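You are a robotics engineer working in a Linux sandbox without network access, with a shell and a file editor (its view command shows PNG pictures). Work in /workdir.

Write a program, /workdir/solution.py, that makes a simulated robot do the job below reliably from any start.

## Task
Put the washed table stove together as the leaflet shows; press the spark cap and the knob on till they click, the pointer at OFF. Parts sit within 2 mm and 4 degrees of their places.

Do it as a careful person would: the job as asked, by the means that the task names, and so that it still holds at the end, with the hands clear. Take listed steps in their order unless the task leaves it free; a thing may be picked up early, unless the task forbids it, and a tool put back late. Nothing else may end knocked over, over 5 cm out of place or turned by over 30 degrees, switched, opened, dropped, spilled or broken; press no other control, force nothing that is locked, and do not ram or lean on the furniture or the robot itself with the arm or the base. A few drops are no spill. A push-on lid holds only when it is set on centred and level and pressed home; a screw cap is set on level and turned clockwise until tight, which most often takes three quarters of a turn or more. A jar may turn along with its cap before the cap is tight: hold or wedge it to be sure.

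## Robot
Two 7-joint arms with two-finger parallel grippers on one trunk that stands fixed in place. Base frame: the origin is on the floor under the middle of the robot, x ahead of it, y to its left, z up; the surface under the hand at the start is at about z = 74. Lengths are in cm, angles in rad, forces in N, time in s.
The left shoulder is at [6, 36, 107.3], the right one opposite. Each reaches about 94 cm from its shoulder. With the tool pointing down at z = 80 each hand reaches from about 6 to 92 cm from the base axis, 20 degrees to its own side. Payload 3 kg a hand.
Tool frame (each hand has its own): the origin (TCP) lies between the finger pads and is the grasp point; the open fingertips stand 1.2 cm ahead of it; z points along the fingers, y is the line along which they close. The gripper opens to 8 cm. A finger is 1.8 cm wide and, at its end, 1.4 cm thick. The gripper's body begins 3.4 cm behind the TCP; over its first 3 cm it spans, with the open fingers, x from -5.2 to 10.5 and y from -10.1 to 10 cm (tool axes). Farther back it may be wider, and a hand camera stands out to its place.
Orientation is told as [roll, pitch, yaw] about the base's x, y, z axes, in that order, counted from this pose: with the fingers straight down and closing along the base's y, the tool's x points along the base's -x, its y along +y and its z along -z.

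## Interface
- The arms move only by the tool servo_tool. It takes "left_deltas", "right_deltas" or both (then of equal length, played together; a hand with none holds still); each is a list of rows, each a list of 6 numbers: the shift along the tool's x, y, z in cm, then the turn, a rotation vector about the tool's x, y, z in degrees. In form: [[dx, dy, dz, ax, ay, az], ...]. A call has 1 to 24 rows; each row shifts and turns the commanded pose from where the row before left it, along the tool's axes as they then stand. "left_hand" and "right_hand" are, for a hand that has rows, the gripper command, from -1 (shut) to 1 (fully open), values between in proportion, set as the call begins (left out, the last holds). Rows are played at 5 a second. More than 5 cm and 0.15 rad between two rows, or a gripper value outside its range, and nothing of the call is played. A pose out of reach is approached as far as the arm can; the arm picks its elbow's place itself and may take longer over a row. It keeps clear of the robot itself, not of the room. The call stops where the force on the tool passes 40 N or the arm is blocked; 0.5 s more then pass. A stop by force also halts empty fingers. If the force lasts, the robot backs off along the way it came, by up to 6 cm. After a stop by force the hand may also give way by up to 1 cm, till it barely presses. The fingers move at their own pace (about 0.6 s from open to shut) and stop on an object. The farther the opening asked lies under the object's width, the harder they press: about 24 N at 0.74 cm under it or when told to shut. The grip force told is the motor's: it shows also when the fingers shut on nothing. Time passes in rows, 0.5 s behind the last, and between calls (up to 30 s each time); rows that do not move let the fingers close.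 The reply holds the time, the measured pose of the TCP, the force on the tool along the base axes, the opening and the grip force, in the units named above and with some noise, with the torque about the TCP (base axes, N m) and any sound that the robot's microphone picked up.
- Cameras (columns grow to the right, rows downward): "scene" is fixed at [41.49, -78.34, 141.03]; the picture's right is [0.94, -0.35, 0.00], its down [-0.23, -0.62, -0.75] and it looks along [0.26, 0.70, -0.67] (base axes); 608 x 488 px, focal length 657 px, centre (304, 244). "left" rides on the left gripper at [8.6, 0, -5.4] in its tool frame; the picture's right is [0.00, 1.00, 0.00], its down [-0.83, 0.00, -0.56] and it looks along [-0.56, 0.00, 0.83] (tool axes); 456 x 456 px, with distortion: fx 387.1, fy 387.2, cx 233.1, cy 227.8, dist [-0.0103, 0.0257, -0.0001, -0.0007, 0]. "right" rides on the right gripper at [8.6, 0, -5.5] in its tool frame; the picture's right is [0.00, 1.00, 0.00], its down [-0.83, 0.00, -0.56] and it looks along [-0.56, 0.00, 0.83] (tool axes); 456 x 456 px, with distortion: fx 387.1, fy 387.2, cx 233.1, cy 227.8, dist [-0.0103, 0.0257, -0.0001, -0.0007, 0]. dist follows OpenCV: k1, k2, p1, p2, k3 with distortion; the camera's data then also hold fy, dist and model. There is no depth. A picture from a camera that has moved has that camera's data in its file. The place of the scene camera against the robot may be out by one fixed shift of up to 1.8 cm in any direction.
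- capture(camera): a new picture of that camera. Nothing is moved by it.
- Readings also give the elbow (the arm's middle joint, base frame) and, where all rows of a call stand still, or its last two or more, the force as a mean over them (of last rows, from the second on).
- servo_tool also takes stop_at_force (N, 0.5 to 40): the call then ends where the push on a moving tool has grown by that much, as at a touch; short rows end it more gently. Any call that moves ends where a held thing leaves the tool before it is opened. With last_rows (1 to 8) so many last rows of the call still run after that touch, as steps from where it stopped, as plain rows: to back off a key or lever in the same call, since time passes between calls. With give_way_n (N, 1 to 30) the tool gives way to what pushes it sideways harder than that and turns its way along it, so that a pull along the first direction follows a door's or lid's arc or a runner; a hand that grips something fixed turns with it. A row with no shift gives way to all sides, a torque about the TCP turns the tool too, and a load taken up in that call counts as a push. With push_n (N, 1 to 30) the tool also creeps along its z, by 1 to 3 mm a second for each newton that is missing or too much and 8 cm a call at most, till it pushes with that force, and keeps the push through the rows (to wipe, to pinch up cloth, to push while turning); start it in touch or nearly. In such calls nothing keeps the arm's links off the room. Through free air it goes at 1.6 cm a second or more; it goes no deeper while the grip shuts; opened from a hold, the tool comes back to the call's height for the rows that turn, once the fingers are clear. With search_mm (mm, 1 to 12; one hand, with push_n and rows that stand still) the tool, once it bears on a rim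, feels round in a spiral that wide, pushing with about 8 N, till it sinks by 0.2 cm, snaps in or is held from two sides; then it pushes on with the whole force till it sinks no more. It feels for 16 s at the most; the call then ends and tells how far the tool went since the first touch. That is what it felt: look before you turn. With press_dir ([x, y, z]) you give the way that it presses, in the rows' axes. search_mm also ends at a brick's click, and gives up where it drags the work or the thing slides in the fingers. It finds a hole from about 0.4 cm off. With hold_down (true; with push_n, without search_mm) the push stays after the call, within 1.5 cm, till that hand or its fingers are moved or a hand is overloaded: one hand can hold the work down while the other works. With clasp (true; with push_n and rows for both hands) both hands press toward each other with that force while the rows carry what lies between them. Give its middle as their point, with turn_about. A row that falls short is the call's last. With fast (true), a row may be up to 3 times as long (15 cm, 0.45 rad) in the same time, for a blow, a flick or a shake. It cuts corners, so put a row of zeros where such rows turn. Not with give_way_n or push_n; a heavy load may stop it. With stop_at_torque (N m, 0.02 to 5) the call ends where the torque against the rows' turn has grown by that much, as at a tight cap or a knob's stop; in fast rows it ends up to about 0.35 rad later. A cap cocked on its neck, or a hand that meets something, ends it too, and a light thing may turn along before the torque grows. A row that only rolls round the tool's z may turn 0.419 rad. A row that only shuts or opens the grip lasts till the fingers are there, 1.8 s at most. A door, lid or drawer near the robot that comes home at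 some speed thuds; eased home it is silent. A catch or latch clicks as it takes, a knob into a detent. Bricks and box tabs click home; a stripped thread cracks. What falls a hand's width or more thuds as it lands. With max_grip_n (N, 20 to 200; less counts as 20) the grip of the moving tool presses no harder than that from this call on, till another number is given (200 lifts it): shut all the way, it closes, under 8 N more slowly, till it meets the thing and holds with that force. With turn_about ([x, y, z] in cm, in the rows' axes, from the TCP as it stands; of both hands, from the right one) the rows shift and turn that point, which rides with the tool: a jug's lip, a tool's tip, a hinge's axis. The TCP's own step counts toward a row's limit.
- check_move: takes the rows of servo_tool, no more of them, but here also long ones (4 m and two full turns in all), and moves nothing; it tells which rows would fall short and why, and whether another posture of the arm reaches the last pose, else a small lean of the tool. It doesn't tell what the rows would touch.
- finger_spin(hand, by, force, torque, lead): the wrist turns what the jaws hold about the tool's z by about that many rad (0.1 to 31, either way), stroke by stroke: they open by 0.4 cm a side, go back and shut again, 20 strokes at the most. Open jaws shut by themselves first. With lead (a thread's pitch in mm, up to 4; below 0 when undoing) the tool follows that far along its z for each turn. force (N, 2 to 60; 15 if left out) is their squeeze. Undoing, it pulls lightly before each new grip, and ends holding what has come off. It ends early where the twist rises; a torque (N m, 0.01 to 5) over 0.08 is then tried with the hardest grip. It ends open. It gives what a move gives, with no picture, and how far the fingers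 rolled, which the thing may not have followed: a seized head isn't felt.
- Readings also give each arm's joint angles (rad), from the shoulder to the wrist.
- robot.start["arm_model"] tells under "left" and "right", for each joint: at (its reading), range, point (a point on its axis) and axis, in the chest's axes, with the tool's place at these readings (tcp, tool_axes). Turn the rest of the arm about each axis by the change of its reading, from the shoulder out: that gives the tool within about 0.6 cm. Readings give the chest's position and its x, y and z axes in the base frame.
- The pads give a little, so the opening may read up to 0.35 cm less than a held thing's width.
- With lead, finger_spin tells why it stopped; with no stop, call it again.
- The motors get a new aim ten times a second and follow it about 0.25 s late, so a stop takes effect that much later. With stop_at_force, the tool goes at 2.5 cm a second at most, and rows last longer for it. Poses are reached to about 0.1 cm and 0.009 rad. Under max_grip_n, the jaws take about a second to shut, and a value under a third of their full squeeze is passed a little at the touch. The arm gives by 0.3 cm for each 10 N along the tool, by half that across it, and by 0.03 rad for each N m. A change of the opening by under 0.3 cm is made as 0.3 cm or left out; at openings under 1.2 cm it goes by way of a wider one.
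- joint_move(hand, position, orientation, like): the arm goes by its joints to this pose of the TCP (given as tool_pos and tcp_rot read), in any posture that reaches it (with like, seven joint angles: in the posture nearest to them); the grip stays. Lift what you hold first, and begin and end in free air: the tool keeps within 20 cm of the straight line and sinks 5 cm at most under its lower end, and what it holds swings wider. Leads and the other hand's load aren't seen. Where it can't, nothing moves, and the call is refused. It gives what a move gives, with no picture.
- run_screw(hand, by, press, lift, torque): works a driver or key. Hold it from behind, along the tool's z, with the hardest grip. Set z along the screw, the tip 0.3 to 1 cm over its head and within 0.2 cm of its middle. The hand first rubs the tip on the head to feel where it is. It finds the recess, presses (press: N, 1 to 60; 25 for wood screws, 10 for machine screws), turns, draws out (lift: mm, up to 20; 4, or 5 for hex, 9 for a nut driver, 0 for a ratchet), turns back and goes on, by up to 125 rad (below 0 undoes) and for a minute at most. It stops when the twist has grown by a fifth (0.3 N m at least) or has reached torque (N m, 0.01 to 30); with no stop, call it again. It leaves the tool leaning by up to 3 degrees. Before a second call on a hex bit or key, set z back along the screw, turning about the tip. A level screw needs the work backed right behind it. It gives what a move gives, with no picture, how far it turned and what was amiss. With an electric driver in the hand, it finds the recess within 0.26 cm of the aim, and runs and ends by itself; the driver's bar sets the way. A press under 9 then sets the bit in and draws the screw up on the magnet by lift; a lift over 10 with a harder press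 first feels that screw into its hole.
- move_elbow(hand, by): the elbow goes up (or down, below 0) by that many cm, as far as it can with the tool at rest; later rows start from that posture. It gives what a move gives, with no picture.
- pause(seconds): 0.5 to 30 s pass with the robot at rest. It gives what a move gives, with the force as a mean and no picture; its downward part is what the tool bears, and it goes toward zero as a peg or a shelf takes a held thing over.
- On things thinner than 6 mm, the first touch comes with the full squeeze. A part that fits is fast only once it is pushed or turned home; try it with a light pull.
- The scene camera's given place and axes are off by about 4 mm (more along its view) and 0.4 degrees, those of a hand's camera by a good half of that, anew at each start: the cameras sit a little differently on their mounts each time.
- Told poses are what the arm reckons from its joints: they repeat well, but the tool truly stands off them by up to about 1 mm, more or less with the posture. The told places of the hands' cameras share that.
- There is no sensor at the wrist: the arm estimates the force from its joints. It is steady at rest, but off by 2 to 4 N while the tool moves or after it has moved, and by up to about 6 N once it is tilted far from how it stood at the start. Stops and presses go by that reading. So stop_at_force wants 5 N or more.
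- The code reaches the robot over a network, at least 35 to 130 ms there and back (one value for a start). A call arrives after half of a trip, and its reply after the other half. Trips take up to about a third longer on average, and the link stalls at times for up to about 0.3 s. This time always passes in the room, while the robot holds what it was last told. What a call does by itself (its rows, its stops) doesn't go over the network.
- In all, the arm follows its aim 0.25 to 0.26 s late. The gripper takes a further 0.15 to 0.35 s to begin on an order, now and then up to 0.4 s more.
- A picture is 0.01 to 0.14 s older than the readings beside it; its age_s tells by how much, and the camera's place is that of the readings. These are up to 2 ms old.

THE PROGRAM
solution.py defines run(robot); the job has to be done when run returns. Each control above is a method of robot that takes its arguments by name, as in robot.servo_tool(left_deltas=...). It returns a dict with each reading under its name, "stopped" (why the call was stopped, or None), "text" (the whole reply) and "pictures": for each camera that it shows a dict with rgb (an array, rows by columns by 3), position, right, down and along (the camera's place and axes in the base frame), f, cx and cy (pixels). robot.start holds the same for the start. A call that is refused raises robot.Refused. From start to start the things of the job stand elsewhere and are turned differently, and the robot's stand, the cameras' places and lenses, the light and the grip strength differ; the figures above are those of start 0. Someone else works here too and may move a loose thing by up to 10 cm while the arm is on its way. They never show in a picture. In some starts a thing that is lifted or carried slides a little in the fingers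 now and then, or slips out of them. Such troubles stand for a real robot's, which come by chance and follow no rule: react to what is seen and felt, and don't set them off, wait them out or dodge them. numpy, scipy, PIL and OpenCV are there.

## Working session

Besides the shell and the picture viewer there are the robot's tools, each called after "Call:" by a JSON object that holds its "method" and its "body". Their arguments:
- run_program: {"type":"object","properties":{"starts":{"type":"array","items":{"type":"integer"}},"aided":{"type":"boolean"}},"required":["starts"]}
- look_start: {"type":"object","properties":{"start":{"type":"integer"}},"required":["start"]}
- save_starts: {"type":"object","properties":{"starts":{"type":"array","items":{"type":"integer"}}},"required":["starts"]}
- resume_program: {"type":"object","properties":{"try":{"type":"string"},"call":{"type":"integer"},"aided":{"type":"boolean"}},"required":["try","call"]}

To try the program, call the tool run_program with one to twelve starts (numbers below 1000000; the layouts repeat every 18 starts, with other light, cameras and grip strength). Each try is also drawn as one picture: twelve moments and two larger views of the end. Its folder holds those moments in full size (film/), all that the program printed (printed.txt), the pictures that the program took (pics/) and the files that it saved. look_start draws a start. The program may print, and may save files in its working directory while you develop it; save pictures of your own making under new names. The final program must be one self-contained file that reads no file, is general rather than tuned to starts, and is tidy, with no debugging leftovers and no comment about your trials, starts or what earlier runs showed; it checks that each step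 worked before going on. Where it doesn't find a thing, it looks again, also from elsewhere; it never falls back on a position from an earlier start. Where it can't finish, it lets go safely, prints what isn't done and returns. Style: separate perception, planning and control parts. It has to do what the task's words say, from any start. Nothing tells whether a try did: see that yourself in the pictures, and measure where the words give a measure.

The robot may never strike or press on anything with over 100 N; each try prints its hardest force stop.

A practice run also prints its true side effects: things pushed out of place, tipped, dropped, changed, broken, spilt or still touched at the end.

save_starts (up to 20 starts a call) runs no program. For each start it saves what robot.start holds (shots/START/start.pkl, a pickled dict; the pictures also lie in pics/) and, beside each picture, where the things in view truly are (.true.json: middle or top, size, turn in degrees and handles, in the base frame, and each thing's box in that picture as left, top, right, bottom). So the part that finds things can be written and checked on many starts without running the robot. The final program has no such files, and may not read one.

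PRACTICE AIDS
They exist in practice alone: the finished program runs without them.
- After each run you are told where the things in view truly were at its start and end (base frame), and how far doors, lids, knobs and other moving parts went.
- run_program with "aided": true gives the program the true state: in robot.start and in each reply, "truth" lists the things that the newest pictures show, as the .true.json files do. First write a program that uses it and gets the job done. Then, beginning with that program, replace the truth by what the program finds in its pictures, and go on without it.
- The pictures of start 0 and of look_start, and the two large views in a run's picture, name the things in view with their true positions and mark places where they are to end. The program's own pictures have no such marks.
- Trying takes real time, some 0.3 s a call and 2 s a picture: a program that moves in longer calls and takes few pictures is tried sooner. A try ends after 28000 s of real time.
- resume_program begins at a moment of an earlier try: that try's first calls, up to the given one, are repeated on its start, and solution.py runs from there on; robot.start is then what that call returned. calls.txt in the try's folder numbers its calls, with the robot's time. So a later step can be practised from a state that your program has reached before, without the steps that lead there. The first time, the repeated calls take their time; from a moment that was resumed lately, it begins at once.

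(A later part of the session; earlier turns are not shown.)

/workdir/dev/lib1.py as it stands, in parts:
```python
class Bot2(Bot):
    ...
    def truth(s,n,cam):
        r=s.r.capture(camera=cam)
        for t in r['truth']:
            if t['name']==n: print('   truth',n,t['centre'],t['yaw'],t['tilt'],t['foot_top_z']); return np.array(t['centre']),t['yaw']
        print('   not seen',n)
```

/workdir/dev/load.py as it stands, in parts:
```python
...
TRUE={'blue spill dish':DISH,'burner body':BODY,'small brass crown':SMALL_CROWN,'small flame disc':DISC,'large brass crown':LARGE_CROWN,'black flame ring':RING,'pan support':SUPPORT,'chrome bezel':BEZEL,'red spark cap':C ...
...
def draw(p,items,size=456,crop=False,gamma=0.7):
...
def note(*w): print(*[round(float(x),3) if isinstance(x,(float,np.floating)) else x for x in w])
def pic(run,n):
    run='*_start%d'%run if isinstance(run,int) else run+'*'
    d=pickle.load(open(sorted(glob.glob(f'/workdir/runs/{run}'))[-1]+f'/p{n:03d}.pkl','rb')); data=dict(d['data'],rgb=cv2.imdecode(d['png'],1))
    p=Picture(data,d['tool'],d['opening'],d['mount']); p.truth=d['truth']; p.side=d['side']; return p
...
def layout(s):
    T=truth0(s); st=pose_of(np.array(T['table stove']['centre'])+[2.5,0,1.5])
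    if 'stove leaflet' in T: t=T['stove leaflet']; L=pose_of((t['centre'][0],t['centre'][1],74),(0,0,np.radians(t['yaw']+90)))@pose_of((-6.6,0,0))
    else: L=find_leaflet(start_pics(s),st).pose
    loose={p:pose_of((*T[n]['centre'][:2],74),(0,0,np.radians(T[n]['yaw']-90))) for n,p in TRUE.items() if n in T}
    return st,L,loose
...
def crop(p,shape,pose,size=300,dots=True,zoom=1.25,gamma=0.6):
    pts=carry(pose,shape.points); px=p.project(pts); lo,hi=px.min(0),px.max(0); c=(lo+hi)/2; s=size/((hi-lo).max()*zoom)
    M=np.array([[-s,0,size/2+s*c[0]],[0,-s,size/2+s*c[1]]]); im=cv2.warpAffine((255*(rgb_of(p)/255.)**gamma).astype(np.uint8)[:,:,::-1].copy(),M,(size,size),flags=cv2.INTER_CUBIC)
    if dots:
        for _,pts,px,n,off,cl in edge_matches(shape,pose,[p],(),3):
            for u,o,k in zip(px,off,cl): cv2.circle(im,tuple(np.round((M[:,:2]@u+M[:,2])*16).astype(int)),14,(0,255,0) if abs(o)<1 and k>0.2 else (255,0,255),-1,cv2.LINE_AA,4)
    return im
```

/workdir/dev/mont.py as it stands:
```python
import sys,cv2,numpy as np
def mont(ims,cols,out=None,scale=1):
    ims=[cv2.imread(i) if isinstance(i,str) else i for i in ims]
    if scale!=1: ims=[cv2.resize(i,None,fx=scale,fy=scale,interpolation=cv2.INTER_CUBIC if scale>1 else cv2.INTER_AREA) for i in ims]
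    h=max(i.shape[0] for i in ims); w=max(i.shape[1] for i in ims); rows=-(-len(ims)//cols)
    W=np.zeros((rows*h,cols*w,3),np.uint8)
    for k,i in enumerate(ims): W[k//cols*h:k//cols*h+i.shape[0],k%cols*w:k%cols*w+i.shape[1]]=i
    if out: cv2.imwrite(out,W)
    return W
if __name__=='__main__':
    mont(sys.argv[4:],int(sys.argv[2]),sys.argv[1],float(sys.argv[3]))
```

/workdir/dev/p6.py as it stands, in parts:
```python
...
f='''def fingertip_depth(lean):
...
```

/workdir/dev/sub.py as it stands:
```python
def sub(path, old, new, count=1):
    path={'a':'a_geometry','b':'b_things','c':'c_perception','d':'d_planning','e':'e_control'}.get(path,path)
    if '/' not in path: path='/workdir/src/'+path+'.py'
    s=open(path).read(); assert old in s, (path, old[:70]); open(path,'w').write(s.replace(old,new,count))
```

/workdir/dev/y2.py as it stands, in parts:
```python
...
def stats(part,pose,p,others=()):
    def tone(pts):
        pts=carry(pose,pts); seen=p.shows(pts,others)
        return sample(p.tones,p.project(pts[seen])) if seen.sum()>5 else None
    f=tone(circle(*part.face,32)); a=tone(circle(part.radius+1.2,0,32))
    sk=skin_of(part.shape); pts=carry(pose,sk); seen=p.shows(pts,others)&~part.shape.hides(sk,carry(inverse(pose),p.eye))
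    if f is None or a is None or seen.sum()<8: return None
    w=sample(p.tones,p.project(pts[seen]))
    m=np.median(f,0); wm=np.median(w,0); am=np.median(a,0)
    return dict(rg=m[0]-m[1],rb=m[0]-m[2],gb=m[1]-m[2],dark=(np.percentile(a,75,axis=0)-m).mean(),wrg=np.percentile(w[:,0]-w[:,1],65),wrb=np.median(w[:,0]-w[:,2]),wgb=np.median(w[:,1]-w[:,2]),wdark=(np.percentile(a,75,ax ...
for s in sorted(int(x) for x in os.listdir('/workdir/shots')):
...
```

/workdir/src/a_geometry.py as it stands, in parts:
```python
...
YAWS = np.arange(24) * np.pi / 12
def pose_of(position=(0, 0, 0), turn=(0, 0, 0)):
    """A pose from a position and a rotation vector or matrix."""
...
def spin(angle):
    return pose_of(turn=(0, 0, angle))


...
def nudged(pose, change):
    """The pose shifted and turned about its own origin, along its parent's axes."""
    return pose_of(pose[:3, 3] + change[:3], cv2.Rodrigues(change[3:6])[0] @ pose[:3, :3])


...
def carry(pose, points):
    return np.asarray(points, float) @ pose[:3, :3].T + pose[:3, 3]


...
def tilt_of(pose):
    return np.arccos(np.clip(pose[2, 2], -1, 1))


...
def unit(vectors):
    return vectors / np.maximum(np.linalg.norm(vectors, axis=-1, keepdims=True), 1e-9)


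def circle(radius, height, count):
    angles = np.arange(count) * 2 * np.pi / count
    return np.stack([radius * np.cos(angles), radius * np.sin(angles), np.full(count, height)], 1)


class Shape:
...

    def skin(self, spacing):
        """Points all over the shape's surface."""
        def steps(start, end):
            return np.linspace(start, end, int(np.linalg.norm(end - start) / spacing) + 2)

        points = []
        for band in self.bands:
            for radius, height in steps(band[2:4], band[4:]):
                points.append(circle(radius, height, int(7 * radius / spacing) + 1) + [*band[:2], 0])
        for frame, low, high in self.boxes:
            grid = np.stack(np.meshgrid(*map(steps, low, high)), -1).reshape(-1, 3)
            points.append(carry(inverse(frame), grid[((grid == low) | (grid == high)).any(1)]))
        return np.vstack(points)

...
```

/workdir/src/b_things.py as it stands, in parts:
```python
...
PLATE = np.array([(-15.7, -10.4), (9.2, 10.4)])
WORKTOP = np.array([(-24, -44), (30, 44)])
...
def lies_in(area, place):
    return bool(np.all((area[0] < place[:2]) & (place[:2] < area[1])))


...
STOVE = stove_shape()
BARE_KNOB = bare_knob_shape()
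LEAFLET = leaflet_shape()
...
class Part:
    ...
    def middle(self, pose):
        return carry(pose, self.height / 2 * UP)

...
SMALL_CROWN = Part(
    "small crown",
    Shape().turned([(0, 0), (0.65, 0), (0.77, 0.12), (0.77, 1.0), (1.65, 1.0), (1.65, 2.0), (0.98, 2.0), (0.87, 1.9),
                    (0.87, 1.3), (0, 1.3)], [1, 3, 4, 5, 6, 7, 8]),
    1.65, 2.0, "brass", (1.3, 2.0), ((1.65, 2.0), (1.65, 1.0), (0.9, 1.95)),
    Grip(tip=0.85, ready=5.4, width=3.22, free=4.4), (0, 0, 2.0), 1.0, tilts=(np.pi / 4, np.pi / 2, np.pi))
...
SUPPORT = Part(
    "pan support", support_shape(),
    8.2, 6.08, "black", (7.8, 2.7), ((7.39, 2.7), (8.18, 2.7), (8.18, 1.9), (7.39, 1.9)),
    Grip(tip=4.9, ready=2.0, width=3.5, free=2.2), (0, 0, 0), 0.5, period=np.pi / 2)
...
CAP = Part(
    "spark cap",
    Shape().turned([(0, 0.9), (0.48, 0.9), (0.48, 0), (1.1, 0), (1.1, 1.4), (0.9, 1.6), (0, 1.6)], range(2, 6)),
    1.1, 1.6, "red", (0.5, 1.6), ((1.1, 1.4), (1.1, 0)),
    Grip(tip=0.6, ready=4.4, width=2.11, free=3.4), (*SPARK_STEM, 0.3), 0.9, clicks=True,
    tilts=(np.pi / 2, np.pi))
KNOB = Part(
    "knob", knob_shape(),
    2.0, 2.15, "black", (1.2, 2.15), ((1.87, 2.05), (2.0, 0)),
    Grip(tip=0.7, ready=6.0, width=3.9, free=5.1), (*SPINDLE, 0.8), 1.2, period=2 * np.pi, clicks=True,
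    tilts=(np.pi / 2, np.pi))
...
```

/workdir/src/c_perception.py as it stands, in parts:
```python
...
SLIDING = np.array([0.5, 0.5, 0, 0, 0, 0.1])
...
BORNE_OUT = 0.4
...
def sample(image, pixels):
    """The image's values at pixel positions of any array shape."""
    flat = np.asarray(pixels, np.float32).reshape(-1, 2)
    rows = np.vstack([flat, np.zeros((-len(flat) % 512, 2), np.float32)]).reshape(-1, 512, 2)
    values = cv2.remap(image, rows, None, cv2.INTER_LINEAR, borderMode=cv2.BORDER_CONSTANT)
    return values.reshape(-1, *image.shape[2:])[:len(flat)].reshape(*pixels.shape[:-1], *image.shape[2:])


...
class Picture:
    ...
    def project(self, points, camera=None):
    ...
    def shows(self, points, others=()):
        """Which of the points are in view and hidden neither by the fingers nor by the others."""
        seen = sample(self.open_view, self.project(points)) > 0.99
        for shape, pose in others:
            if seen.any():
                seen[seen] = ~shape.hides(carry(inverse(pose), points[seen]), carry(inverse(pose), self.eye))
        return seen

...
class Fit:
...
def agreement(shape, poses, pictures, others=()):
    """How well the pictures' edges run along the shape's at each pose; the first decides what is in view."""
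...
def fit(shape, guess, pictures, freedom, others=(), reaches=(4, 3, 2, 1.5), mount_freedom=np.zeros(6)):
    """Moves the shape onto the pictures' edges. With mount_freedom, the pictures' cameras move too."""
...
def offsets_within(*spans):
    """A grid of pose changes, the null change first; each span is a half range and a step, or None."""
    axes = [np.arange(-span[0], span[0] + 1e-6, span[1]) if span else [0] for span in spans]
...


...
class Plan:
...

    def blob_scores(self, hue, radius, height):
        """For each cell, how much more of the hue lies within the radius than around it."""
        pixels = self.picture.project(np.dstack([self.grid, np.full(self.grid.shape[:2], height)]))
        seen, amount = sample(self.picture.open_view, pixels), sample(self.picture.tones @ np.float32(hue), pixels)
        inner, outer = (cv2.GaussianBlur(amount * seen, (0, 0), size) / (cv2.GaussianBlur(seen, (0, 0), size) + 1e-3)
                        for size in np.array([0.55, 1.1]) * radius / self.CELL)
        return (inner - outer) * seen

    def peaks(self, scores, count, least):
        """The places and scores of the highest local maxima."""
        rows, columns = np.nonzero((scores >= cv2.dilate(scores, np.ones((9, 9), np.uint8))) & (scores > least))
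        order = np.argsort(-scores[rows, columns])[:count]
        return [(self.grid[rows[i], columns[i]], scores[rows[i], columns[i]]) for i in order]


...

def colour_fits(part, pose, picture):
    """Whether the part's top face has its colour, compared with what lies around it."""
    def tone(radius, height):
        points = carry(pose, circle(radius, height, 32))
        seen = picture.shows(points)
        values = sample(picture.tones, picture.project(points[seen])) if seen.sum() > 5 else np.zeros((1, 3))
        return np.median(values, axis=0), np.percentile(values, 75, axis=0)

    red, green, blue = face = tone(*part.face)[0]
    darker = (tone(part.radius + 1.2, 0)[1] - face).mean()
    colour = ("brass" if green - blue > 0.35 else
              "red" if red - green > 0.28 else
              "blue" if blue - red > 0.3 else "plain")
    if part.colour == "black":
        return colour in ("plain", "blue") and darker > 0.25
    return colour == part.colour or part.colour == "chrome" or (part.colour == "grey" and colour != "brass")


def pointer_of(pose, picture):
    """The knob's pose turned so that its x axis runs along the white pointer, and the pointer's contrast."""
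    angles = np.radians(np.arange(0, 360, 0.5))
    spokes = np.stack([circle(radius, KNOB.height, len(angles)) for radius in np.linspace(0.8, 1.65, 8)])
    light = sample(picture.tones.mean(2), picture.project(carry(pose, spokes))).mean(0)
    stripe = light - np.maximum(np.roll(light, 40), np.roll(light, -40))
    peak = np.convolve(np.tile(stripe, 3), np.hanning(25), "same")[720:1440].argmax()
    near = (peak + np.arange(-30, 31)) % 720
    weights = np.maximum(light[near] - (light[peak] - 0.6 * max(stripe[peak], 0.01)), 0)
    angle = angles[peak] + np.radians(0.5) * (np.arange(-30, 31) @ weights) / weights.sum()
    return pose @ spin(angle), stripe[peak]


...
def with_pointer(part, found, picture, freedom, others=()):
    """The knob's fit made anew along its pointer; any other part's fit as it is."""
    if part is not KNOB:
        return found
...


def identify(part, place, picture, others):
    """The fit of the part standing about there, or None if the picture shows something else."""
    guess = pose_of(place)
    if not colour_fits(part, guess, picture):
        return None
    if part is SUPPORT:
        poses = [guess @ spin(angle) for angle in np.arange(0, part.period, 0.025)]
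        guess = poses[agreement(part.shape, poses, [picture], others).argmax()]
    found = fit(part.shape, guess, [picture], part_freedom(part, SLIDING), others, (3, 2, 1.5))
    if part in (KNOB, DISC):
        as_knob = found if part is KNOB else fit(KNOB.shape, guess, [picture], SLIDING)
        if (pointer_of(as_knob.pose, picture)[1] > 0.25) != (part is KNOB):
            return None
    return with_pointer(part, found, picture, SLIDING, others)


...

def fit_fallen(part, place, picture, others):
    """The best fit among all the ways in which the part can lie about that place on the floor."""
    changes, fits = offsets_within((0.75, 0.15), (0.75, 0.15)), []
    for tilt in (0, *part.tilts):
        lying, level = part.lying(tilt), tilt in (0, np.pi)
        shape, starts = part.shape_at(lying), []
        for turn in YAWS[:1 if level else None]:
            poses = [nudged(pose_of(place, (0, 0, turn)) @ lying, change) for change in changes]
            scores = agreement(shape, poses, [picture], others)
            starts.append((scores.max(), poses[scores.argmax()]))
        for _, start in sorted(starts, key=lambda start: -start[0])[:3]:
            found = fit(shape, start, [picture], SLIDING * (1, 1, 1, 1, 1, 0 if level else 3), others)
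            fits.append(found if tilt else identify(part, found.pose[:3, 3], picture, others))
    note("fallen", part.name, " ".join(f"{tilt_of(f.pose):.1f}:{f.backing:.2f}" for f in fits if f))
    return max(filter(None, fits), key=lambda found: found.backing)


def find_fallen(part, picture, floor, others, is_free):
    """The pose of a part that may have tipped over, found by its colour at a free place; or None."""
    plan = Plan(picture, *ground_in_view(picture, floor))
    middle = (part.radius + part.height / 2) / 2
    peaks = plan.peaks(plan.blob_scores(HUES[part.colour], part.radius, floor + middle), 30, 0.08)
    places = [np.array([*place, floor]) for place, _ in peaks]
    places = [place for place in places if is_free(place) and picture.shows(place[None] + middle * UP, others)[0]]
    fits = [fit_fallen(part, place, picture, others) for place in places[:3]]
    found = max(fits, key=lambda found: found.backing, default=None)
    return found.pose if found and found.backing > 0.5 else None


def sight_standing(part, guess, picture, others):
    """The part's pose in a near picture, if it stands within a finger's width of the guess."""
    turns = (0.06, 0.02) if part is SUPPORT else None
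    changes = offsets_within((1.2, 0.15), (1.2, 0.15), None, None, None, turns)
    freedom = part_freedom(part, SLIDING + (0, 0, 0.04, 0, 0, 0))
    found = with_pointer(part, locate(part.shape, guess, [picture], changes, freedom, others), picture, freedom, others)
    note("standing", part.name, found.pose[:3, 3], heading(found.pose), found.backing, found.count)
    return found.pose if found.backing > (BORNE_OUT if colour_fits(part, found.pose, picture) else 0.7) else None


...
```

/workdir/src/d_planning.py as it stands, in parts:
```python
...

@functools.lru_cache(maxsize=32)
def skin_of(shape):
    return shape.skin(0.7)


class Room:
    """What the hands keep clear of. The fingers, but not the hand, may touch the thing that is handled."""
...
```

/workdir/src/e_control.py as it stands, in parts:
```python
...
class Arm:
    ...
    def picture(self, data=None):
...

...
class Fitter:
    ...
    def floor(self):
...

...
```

```bash
cd /workdir/dev; cat > y7.py <<'E'
from load import *
ims=[]
for run,n,pl in (('024_start6',67,(63.2,-40.3)),('024_start6',68,(63.2,-40.3)),('024_start6',69,(63.2,-40.3)),('024_start2',60,(54.9,-38.7))):
    p=pic(run,n); f=fit_fallen(KNOB,np.array([*pl,74.05]),p,())
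    ims.append(crop(p,BARE_KNOB,f.pose,330,False))
top=np.hstack(ims)
p=pic('024_start6',80); pose=pose_of((57.5,-14.4,74.05))
print(colour_fits(KNOB,pose,p),pointer_of(pose,p)[1])
row=[draw(p,[(BARE_KNOB,pose)],440),draw(pic('024_start6',81),[],440),draw(pic('024_start3',26),[],440)]
cv2.imwrite('m1.png',np.vstack([top,np.hstack(row)]))
E
python3 y7.py; cd ..; grep -h -B4 "lost" runs/0{12,13,14,15,16,17,19,20,21,24}*/notes.txt 2>/dev/null | grep -E "grip|lost" | cut -c1-110
```

```text
fallen knob 1.6:0.54 1.6:0.66 1.6:0.50 3.1:0.45
fallen knob 0.0:0.14 1.6:0.68 1.6:0.70 1.6:0.44 3.1:0.23
fallen knob 1.6:0.37 1.6:0.29 1.6:0.40 3.1:0.22
fallen knob 1.6:0.71 1.6:0.52 1.6:0.47 3.1:0.25
True 0.47527885
[155s c75 p21] grip burner body [ 0.085 -0.035 -0.065] 2.53
[160s c80 p23] lost burner body [ 57.8  -12.02  90.05] 0.0
[152s c71 p20] grip burner body [-0.016 -0.096  0.051] 2.52
[154s c73 p21] lost burner body [ 57.13 -12.7   80.01] 0.0
[492s c247 p49] grip bezel [ 0.007  0.046 -0.009] 4.93
[497s c252 p51] lost bezel [ 81.32 -29.14  87.72] 0.0
[395s c187 p46] grip flame disc [ 0.008 -0.024  0.015] 3.67
[396s c189 p47] lost flame disc [52.67 23.37 78.04] 0.0
[174s c90 p24] grip small crown [-0.046 -0.046  0.025] 3.21
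[177s c92 p24] lost small crown [65.17 30.23 78.6 ] 0.0
[198s c104 p27] grip small crown [-0.007  0.022 -0.003] 3.21
[201s c106 p27] lost small crown [65.11 30.16 78.64] 0.0
[569s c303 p61] grip knob [0.099 0.063 0.072] 3.84
[574s c307 p62] lost knob [ 85.74 -28.49  85.34] 0.0
[208s c110 p28] grip flame disc [0.073 0.026 0.007] 3.7
[211s c112 p28] lost flame disc [50.29 28.9  77.94] 0.0
[811s c393 p72] grip knob [-0.039  0.032 -0.022] 3.87
[819s c397 p73] lost knob [ 57.44 -16.84  86.28] 0.0
[846s c410 p76] grip knob [ 0.012 -0.027 -0.052] 3.82
[852s c414 p77] lost knob [ 56.48 -12.8   86.3 ] 0.0
```

View /workdir/dev/m1.png

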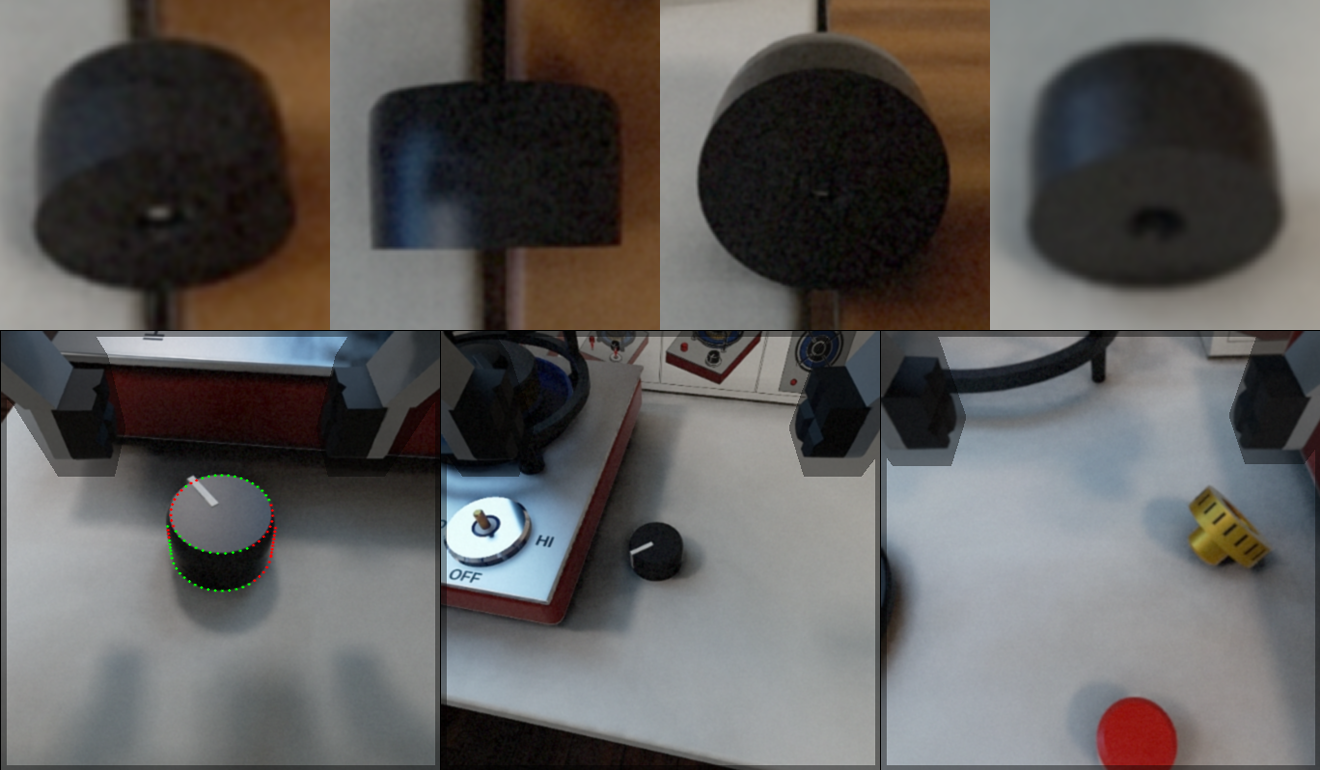

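```bash
cd /workdir/dev; cat > p10.py <<'E'
from sub import sub
import re
sub('a','''    def skin(self, spacing):
        """Points all over the shape's surface."""
        def steps''','''    @functools.cached_property
    def skin(self):
        """Points all over the shape's surface."""
        spacing = 0.7

        def steps''')
sub('d','''@functools.lru_cache(maxsize=32)
def skin_of(shape):
    return shape.skin(0.7)


''','')
sub('d','skin_of(shape)','shape.skin')
sub('d','skin_of(part.shape)','part.shape.skin')
s=open('/workdir/src/c_perception.py').read()
a=s.index('def colour_fits'); b=s.index('def pointer_of')
s=s[:a]+'''def colour_fits(part, pose, picture, others):
    """Whether the picture has the part's colour where the part would show, compared with what lies around it."""
    own, around = carry(pose, part.shape.skin), circle(part.radius + 1.2, 0, 32) + part.middle(pose)
    own, around = (sample(picture.tones, picture.project(points[picture.shows(points, [(part.shape, pose), *hiding])]))
                   for points, hiding in ((own, others), (around, ())))
    if min(len(own), len(around)) < 6:
        return False
    red, green, blue = own.T
    colour = ("brass" if np.median(green - blue) > 0.24 else
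              "red" if np.median(red - green) > 0.28 else
              "blue" if np.median(blue - red) > 0.22 else "plain")
    if part.colour == "black":
        return colour in ("plain", "blue") and np.percentile(around, 75) - np.percentile(own, 35) > 0.35
    return colour == part.colour or part.colour == "chrome" or (part.colour == "grey" and colour in ("plain", "blue"))


'''+s[b:]
a=s.index('    def blob_scores'); b=s.index('    def peaks')
s=s[:a]+'''    def blob_scores(self, hue, radius, height):
        """For each cell, how much more of the hue lies within the radius than on most sides of it."""
        pixels = self.picture.project(np.dstack([self.grid, np.full(self.grid.shape[:2], height)]))
        seen, amount = sample(self.picture.open_view, pixels), sample(self.picture.tones @ np.float32(hue), pixels)
        amount, weight = (cv2.GaussianBlur(image, (0, 0), 0.45 * radius / self.CELL) for image in (amount * seen, seen))
        amount /= weight + 1e-3
        steps = np.round(circle(1.8 * radius / self.CELL, 0, 8)[:, :2]).astype(int)
        around = np.sort([np.roll(np.where(weight > 0.2, amount, np.inf), step, (0, 1)) for step in steps], axis=0)
        return np.maximum(amount - around[4], 0) * seen

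'''+s[b:]
a=s.index('def fit_fallen'); b=s.index('def find_fallen')
s=s[:a]+'''def weighed(part, found, picture, others):
    """The fit with its backing corrected by the part's colour and, if the knob's top is in view, its pointer."""
    backing = found.backing * (1 if colour_fits(part, found.pose, picture, others) else 0.6)
    if part is KNOB and unit(picture.eye - part.middle(found.pose)) @ found.pose[:3, 2] > 0.35:
        backing += 0.12 if pointer_of(found.pose, picture)[1] > 0.25 else -0.2
    return Fit(found.pose, backing, found.count)


def fit_fallen(part, place, picture, others):
    """The best fit among all the ways in which the part can lie about that place on the floor."""
    changes, fits = offsets_within((0.75, 0.15), (0.75, 0.15)), []
    for tilt in (0, *part.tilts):
        lying, level = part.lying(tilt), tilt in (0, np.pi)
        shape, starts = BARE_KNOB if part is KNOB else part.shape, []
        for turn in YAWS[:1 if level else None]:
            poses = [nudged(pose_of(place, (0, 0, turn)) @ lying, change) for change in changes]
            scores = agreement(shape, poses, [picture], others)
            starts.append((scores.max(), poses[scores.argmax()]))
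        for _, start in sorted(starts, key=lambda start: -start[0])[:4]:
            found = fit(shape, start, [picture], SLIDING * (1, 1, 1, 1, 1, 0 if level else 3), others)
            fits.append(found if tilt else with_pointer(part, found, picture, SLIDING, others))
    fits = [weighed(part, found, picture, others) for found in fits]
    note("fallen", part.name, place[:2], " ".join(f"{tilt_of(f.pose):.1f}:{f.backing:.2f}" for f in fits))
    return max(fits, key=lambda found: found.backing)


'''+s[b:]
open('/workdir/src/c_perception.py','w').write(s)
sub('c','''    if not colour_fits(part, guess, picture):
        return None
    if part is SUPPORT:
        poses = [guess @ spin(angle) for angle in np.arange(0, part.period, 0.025)]
        guess = poses[agreement(part.shape, poses, [picture], others).argmax()]
''','''    if part is SUPPORT:
        poses = [guess @ spin(angle) for angle in np.arange(0, part.period, 0.025)]
        guess = poses[agreement(part.shape, poses, [picture], others).argmax()]
    if not colour_fits(part, guess, picture, others):
        return None
''')
sub('c','''    return found.pose if found.backing > (BORNE_OUT if colour_fits(part, found.pose, picture) else 0.7) else None''',
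'''    return found.pose if weighed(part, found, picture, others).backing > BORNE_OUT else None''')
sub('c','''    rows = np.vstack([flat, np.zeros((-len(flat) % 512, 2), np.float32)]).reshape(-1, 512, 2)''','''    rows = np.vstack([flat, np.zeros((512 - len(flat) % 512, 2), np.float32)]).reshape(-1, 512, 2)''')
E
python3 p10.py; sed -i 's/skin_of(part.shape)/part.shape.skin/; s/colour_fits(part,pose,p))/colour_fits(part,pose,p,others),mrg=np.median(w[:,0]-w[:,1]),d35=np.percentile(a,75)-np.percentile(w,35))/; s/(.rg.,.rb.,.gb.,.dark.,.wrg.,/("mrg","d35",/' y2.py; python3 y2.py
cat > y8.py <<'E'
from load import *
for run,n,part in (('024_start6',67,KNOB),('024_start6',68,KNOB),('024_start6',69,KNOB),('024_start6',70,KNOB),('024_start6',71,KNOB),('024_start6',75,KNOB),('024_start6',79,KNOB),('024_start6',80,KNOB),('024_start6',81,KNOB),('024_start2',60,KNOB),('024_start2',61,KNOB),('024_start6',57,CAP),('024_start6',58,CAP),('024_start2',52,CAP),('023_start2',18,CAP),('023_start2',22,CAP),('024_start3',25,SMALL_CROWN)):
    p=pic(run,n); st,L,loose=layout(int(run.split('start')[1])%18); t=time.time()
    oth=[(STOVE,st),(LEAFLET,L)]
    free=lambda pl: lies_in(WORKTOP,pl-st[:3,3]) and not lies_in(PLATE,pl-st[:3,3])
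    pose=find_fallen(part,p,74.05,oth,free)
    T=[t for k,t in p.truth.items() if TRUE.get(k) is part][0]
    print('=>',run,n,None if pose is None else (part.middle(pose),round(np.degrees(tilt_of(pose))),round(np.degrees(np.arctan2(pose[1,2],pose[0,2])))),T['centre'],T['tilt'],T['yaw'],round(time.time()-t,1))
E
python3 y8.py
```

```text
small crown 48 fail []
   mrg -0.05..0.26  d35 0.60..1.00  wrb 0.54..1.08  wgb 0.42..0.82  wdark 0.34..0.99  arb -0.25..0.15
flame disc 40 fail []
   mrg -0.21..-0.04  d35 0.99..1.56  wrb -0.41..-0.10  wgb -0.21..-0.05  wdark 0.84..1.45  arb -0.28..-0.06
flame ring 28 fail []
   mrg -0.22..-0.07  d35 0.95..1.36  wrb -0.43..-0.17  wgb -0.20..-0.09  wdark 0.77..1.23  arb -0.26..-0.03
pan support 46 fail []
   mrg -0.16..0.01  d35 0.80..1.35  wrb -0.28..0.01  wgb -0.12..0.02  wdark 0.64..1.15  arb -0.47..0.05
spark cap 56 fail []
   mrg 0.35..0.94  d35 0.65..1.19  wrb 0.15..0.97  wgb -0.16..0.05  wdark 0.47..0.93  arb -0.24..0.10
spill dish 52 fail []
   mrg -0.26..-0.10  d35 0.92..1.20  wrb -0.71..-0.38  wgb -0.48..-0.28  wdark 0.77..1.02  arb -0.10..0.25
large crown 31 fail []
   mrg 0.17..0.29  d35 0.65..0.93  wrb 0.55..0.91  wgb 0.34..0.63  wdark 0.63..0.85  arb -0.15..0.18
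bezel 51 fail []
   mrg -0.03..0.13  d35 0.21..0.82  wrb -0.00..0.29  wgb 0.02..0.16  wdark 0.07..0.72  arb -0.06..0.53
knob 58 fail []
   mrg -0.10..0.11  d35 0.69..1.44  wrb -0.22..0.21  wgb -0.10..0.14  wdark 0.60..1.28  arb -0.19..0.30
burner body 31 fail []
   mrg -0.12..0.00  d35 0.30..0.57  wrb -0.23..0.05  wgb -0.12..0.05  wdark 0.22..0.50  arb -0.09..0.13
fallen knob [ 63.51 -39.27] 0.0:0.03 1.6:0.25 1.6:0.24 1.6:0.05 1.6:0.24 3.1:0.30
fallen knob [ 62.76 -40.89] 0.0:0.05 1.6:0.66 1.6:0.34 1.6:0.30 1.6:0.19 3.1:0.29
fallen knob [ 89.26 -41.89] 0.0:-0.09 1.6:0.33 1.6:0.33 1.6:0.13 1.6:0.12 3.1:0.13
=> 024_start6 67 (array([ 63.13, -40.37,  76.06]), 90, 0) [63.2, -40.3, 76.0] 90 90.0 0.8
fallen knob [ 63.44 -40.48] 0.0:0.28 1.6:0.70 1.6:0.35 1.6:0.41 1.6:0.35 3.1:0.20
fallen knob [ 63.57 -39.48] 0.0:-0.10 1.6:0.70 1.6:0.28 1.6:0.26 1.6:0.26 3.1:0.25
fallen knob [ 59.69 -41.23] 0.0:-0.04 1.6:0.67 1.6:0.56 1.6:0.26 1.6:0.22 3.1:0.07
=> 024_start6 68 (array([ 63.2 , -40.29,  76.06]), 90, -179) [63.2, -40.3, 76.0] 90 90.0 0.6
fallen knob [ 56.39 -41.5 ] 0.0:-0.09 1.6:0.17 1.6:0.27 1.6:0.16 1.6:0.34 3.1:0.13
fallen knob [ 67.89 -40.5 ] 0.0:-0.01 1.6:0.29 1.6:0.25 1.6:0.19 1.6:0.17 3.1:0.20
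fallen knob [ 74.14 -31.75] 0.0:0.07 1.6:0.06 1.6:0.04 1.6:0.07 1.6:0.06 3.1:0.08
=> 024_start6 69 None [63.2, -40.3, 76.0] 90 90.0 0.6
fallen knob [ 63.52 -39.48] 0.0:0.23 1.6:0.67 1.6:0.67 1.6:0.24 1.6:0.28 3.1:0.19
fallen knob [ 63.39 -40.48] 0.0:0.44 1.6:0.67 1.6:0.41 1.6:0.40 1.6:0.38 3.1:0.19
fallen knob [ 59.52 -41.36] 0.0:-0.12 1.6:0.23 1.6:0.41 1.6:0.28 1.6:0.21 3.1:0.08
=> 024_start6 70 (array([ 63.19, -40.31,  76.06]), 90, -180) [63.2, -40.3, 76.0] 90 90.0 0.7
fallen knob [ 63.66 -39.29] 0.0:0.41 1.6:0.27 1.6:0.20 1.6:0.34 1.6:0.11 3.1:0.33
fallen knob [ 62.66 -40.91] 0.0:0.46 1.6:0.19 1.6:0.15 1.6:0.14 1.6:0.12 3.1:0.44
fallen knob [ 89.41 -41.91] 0.0:-0.10 1.6:0.36 1.6:0.30 1.6:0.18 1.6:-0.01 3.1:0.17
=> 024_start6 71 None [63.7, -40.3, 75.1] 0 101.0 0.7
fallen knob [ 57.24 -19.44] 0.0:0.85 1.6:0.23 1.6:0.22 1.6:0.19 1.6:0.39 3.1:0.43
fallen knob [52.49 -9.94] 0.0:-0.09 1.6:0.12 1.6:0.28 1.6:0.34 1.6:0.33 3.1:0.29
fallen knob [51.12 -9.56] 0.0:-0.05 1.6:0.12 1.6:-0.04 1.6:-0.02 1.6:0.27 3.1:0.21
=> 024_start6 75 (array([ 58.16, -19.11,  75.12]), 0, 0) [58.1, -19.1, 75.1] 0 -158.0 0.7
fallen knob [ 57.   -15.21] 0.0:0.88 1.6:0.25 1.6:0.29 1.6:0.36 1.6:0.48 3.1:0.35
fallen knob [ 52.38 -10.33] 0.0:-0.01 1.6:0.21 1.6:0.35 1.6:0.25 1.6:0.26 3.1:0.23
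fallen knob [50.   -1.21] 0.0:-0.08 1.6:0.09 1.6:0.13 1.6:0.06 1.6:0.18 3.1:0.25
=> 024_start6 79 (array([ 57.54, -14.39,  75.12]), 0, 0) [57.5, -14.3, 75.1] 0 -139.0 0.8
fallen knob [ 57.86 -16.32] 0.0:0.04 1.6:0.22 1.6:0.23 1.6:0.17 1.6:0.23 3.1:0.10
fallen knob [ 59.86 -11.7 ] 0.0:-0.04 1.6:0.01 1.6:0.18 1.6:0.20 1.6:-0.05 3.1:0.16
fallen knob [55.49 -9.95] 0.0:-0.00 1.6:0.19 1.6:0.20 1.6:0.20 1.6:0.01 3.1:0.22
=> 024_start6 80 None [57.5, -14.3, 75.1] 0 -139.0 0.7
fallen knob [ 57.03 -15.33] 0.0:0.53 1.6:0.10 1.6:0.17 1.6:0.21 1.6:0.37 3.1:0.25
fallen knob [ 52.15 -10.2 ] 0.0:0.03 1.6:0.01 1.6:0.27 1.6:0.19 1.6:0.04 3.1:0.29
fallen knob [49.78 -3.2 ] 0.0:-0.07 1.6:0.17 1.6:0.12 1.6:0.03 1.6:0.24 3.1:0.24
=> 024_start6 81 (array([ 57.46, -14.61,  75.12]), 0, 0) [57.5, -14.3, 75.1] 0 -139.0 0.7
fallen knob [ 54.63 -39.04] 0.0:0.06 1.6:0.71 1.6:0.31 1.6:0.28 1.6:0.23 3.1:0.25
fallen knob [ 43.   -43.29] 0.0:0.03 1.6:0.23 1.6:0.18 1.6:0.13 1.6:0.13 3.1:0.23
fallen knob [ 77.13 -31.79] 0.0:-0.09 1.6:0.23 1.6:0.20 1.6:0.17 1.6:-0.11 3.1:0.07
=> 024_start2 60 (array([ 54.82, -38.83,  76.06]), 90, 1) [54.9, -38.7, 76.0] 90 91.0 0.7
fallen knob [ 55.22 -38.98] 0.0:-0.09 1.6:0.78 1.6:0.75 1.6:0.14 1.6:0.28 3.1:0.15
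fallen knob [ 44.22 -43.61] 0.0:-0.09 1.6:0.33 1.6:0.32 1.6:0.28 1.6:0.15 3.1:0.21
fallen knob [ 42.85 -32.23] 0.0:-0.01 1.6:0.30 1.6:0.09 1.6:0.10 1.6:0.25 3.1:0.20
=> 024_start2 61 (array([ 54.88, -38.77,  76.06]), 90, 1) [54.9, -38.7, 76.0] 90 91.0 0.7
fallen spark cap [73.31 26.66] 0.0:0.17 1.6:0.60 1.6:0.47 1.6:0.37 1.6:0.35 3.1:0.20
=> 024_start6 57 (array([73.45, 26.64, 75.15]), 90, 75) [73.4, 26.7, 75.1] 90 165.0 0.2
fallen spark cap [72.77 23.69] 0.0:0.06 1.6:0.18 1.6:0.19 1.6:0.08 1.6:0.09 3.1:0.06
fallen spark cap [73.65 27.32] 0.0:0.24 1.6:0.76 1.6:0.65 1.6:0.31 1.6:0.53 3.1:0.25
=> 024_start6 58 (array([73.47, 26.7 , 75.15]), 90, 75) [73.4, 26.7, 75.1] 90 165.0 0.4
fallen spark cap [68.57 26.38] 0.0:0.18 1.6:0.16 1.6:0.15 1.6:0.26 1.6:0.25 3.1:0.15
fallen spark cap [69.7  29.01] 0.0:0.24 1.6:0.73 1.6:0.60 1.6:0.74 1.6:0.22 3.1:0.28
=> 024_start2 52 (array([69.44, 28.52, 75.15]), 90, 63) [69.5, 28.6, 75.1] 90 -27.0 0.4
fallen spark cap [46.7   4.07] 0.0:0.36 1.6:0.73 1.6:0.55 1.6:0.48 1.6:0.39 3.1:0.30
fallen spark cap [62.33 10.57] 0.0:0.23 1.6:0.34 1.6:0.20 1.6:0.25 1.6:0.13 3.1:0.24
fallen spark cap [51.45 10.19] 0.0:0.07 1.6:0.16 1.6:0.15 1.6:0.13 1.6:0.09 3.1:0.10
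=> 023_start2 18 (array([46.81,  4.09, 75.15]), 90, -149) [46.8, 4.2, 75.1] 87 120.0 0.7
fallen spark cap [47.    3.38] 0.0:0.22 1.6:0.72 1.6:0.71 1.6:0.34 1.6:0.20 3.1:0.23
fallen spark cap [52.    9.88] 0.0:0.08 1.6:0.12 1.6:0.11 1.6:0.09 1.6:0.08 3.1:0.09
=> 023_start2 22 (array([47.16,  3.39, 75.15]), 90, -156) [47.2, 3.5, 75.1] 90 115.0 0.4
fallen small crown [69.69 20.91] 0.0:0.27 0.8:0.61 0.8:0.61 0.8:0.19 0.8:0.17 1.6:0.15 1.6:0.27 1.6:0.30 1.6:0.32 3.1:0.14
fallen small crown [62.44 24.28] 0.0:0.20 0.8:0.17 0.8:0.15 0.8:0.18 0.8:0.15 1.6:0.10 1.6:0.16 1.6:0.18 1.6:0.14 3.1:0.18
fallen small crown [67.07 37.41] 0.0:0.11 0.8:0.13 0.8:0.13 0.8:0.13 0.8:0.14 1.6:0.14 1.6:0.13 1.6:0.13 1.6:0.14 3.1:0.13
=> 024_start3 25 (array([69.99, 20.94, 75.22]), 45, -64) [70.0, 20.9, 75.2] 45 -135.0 1.4
```

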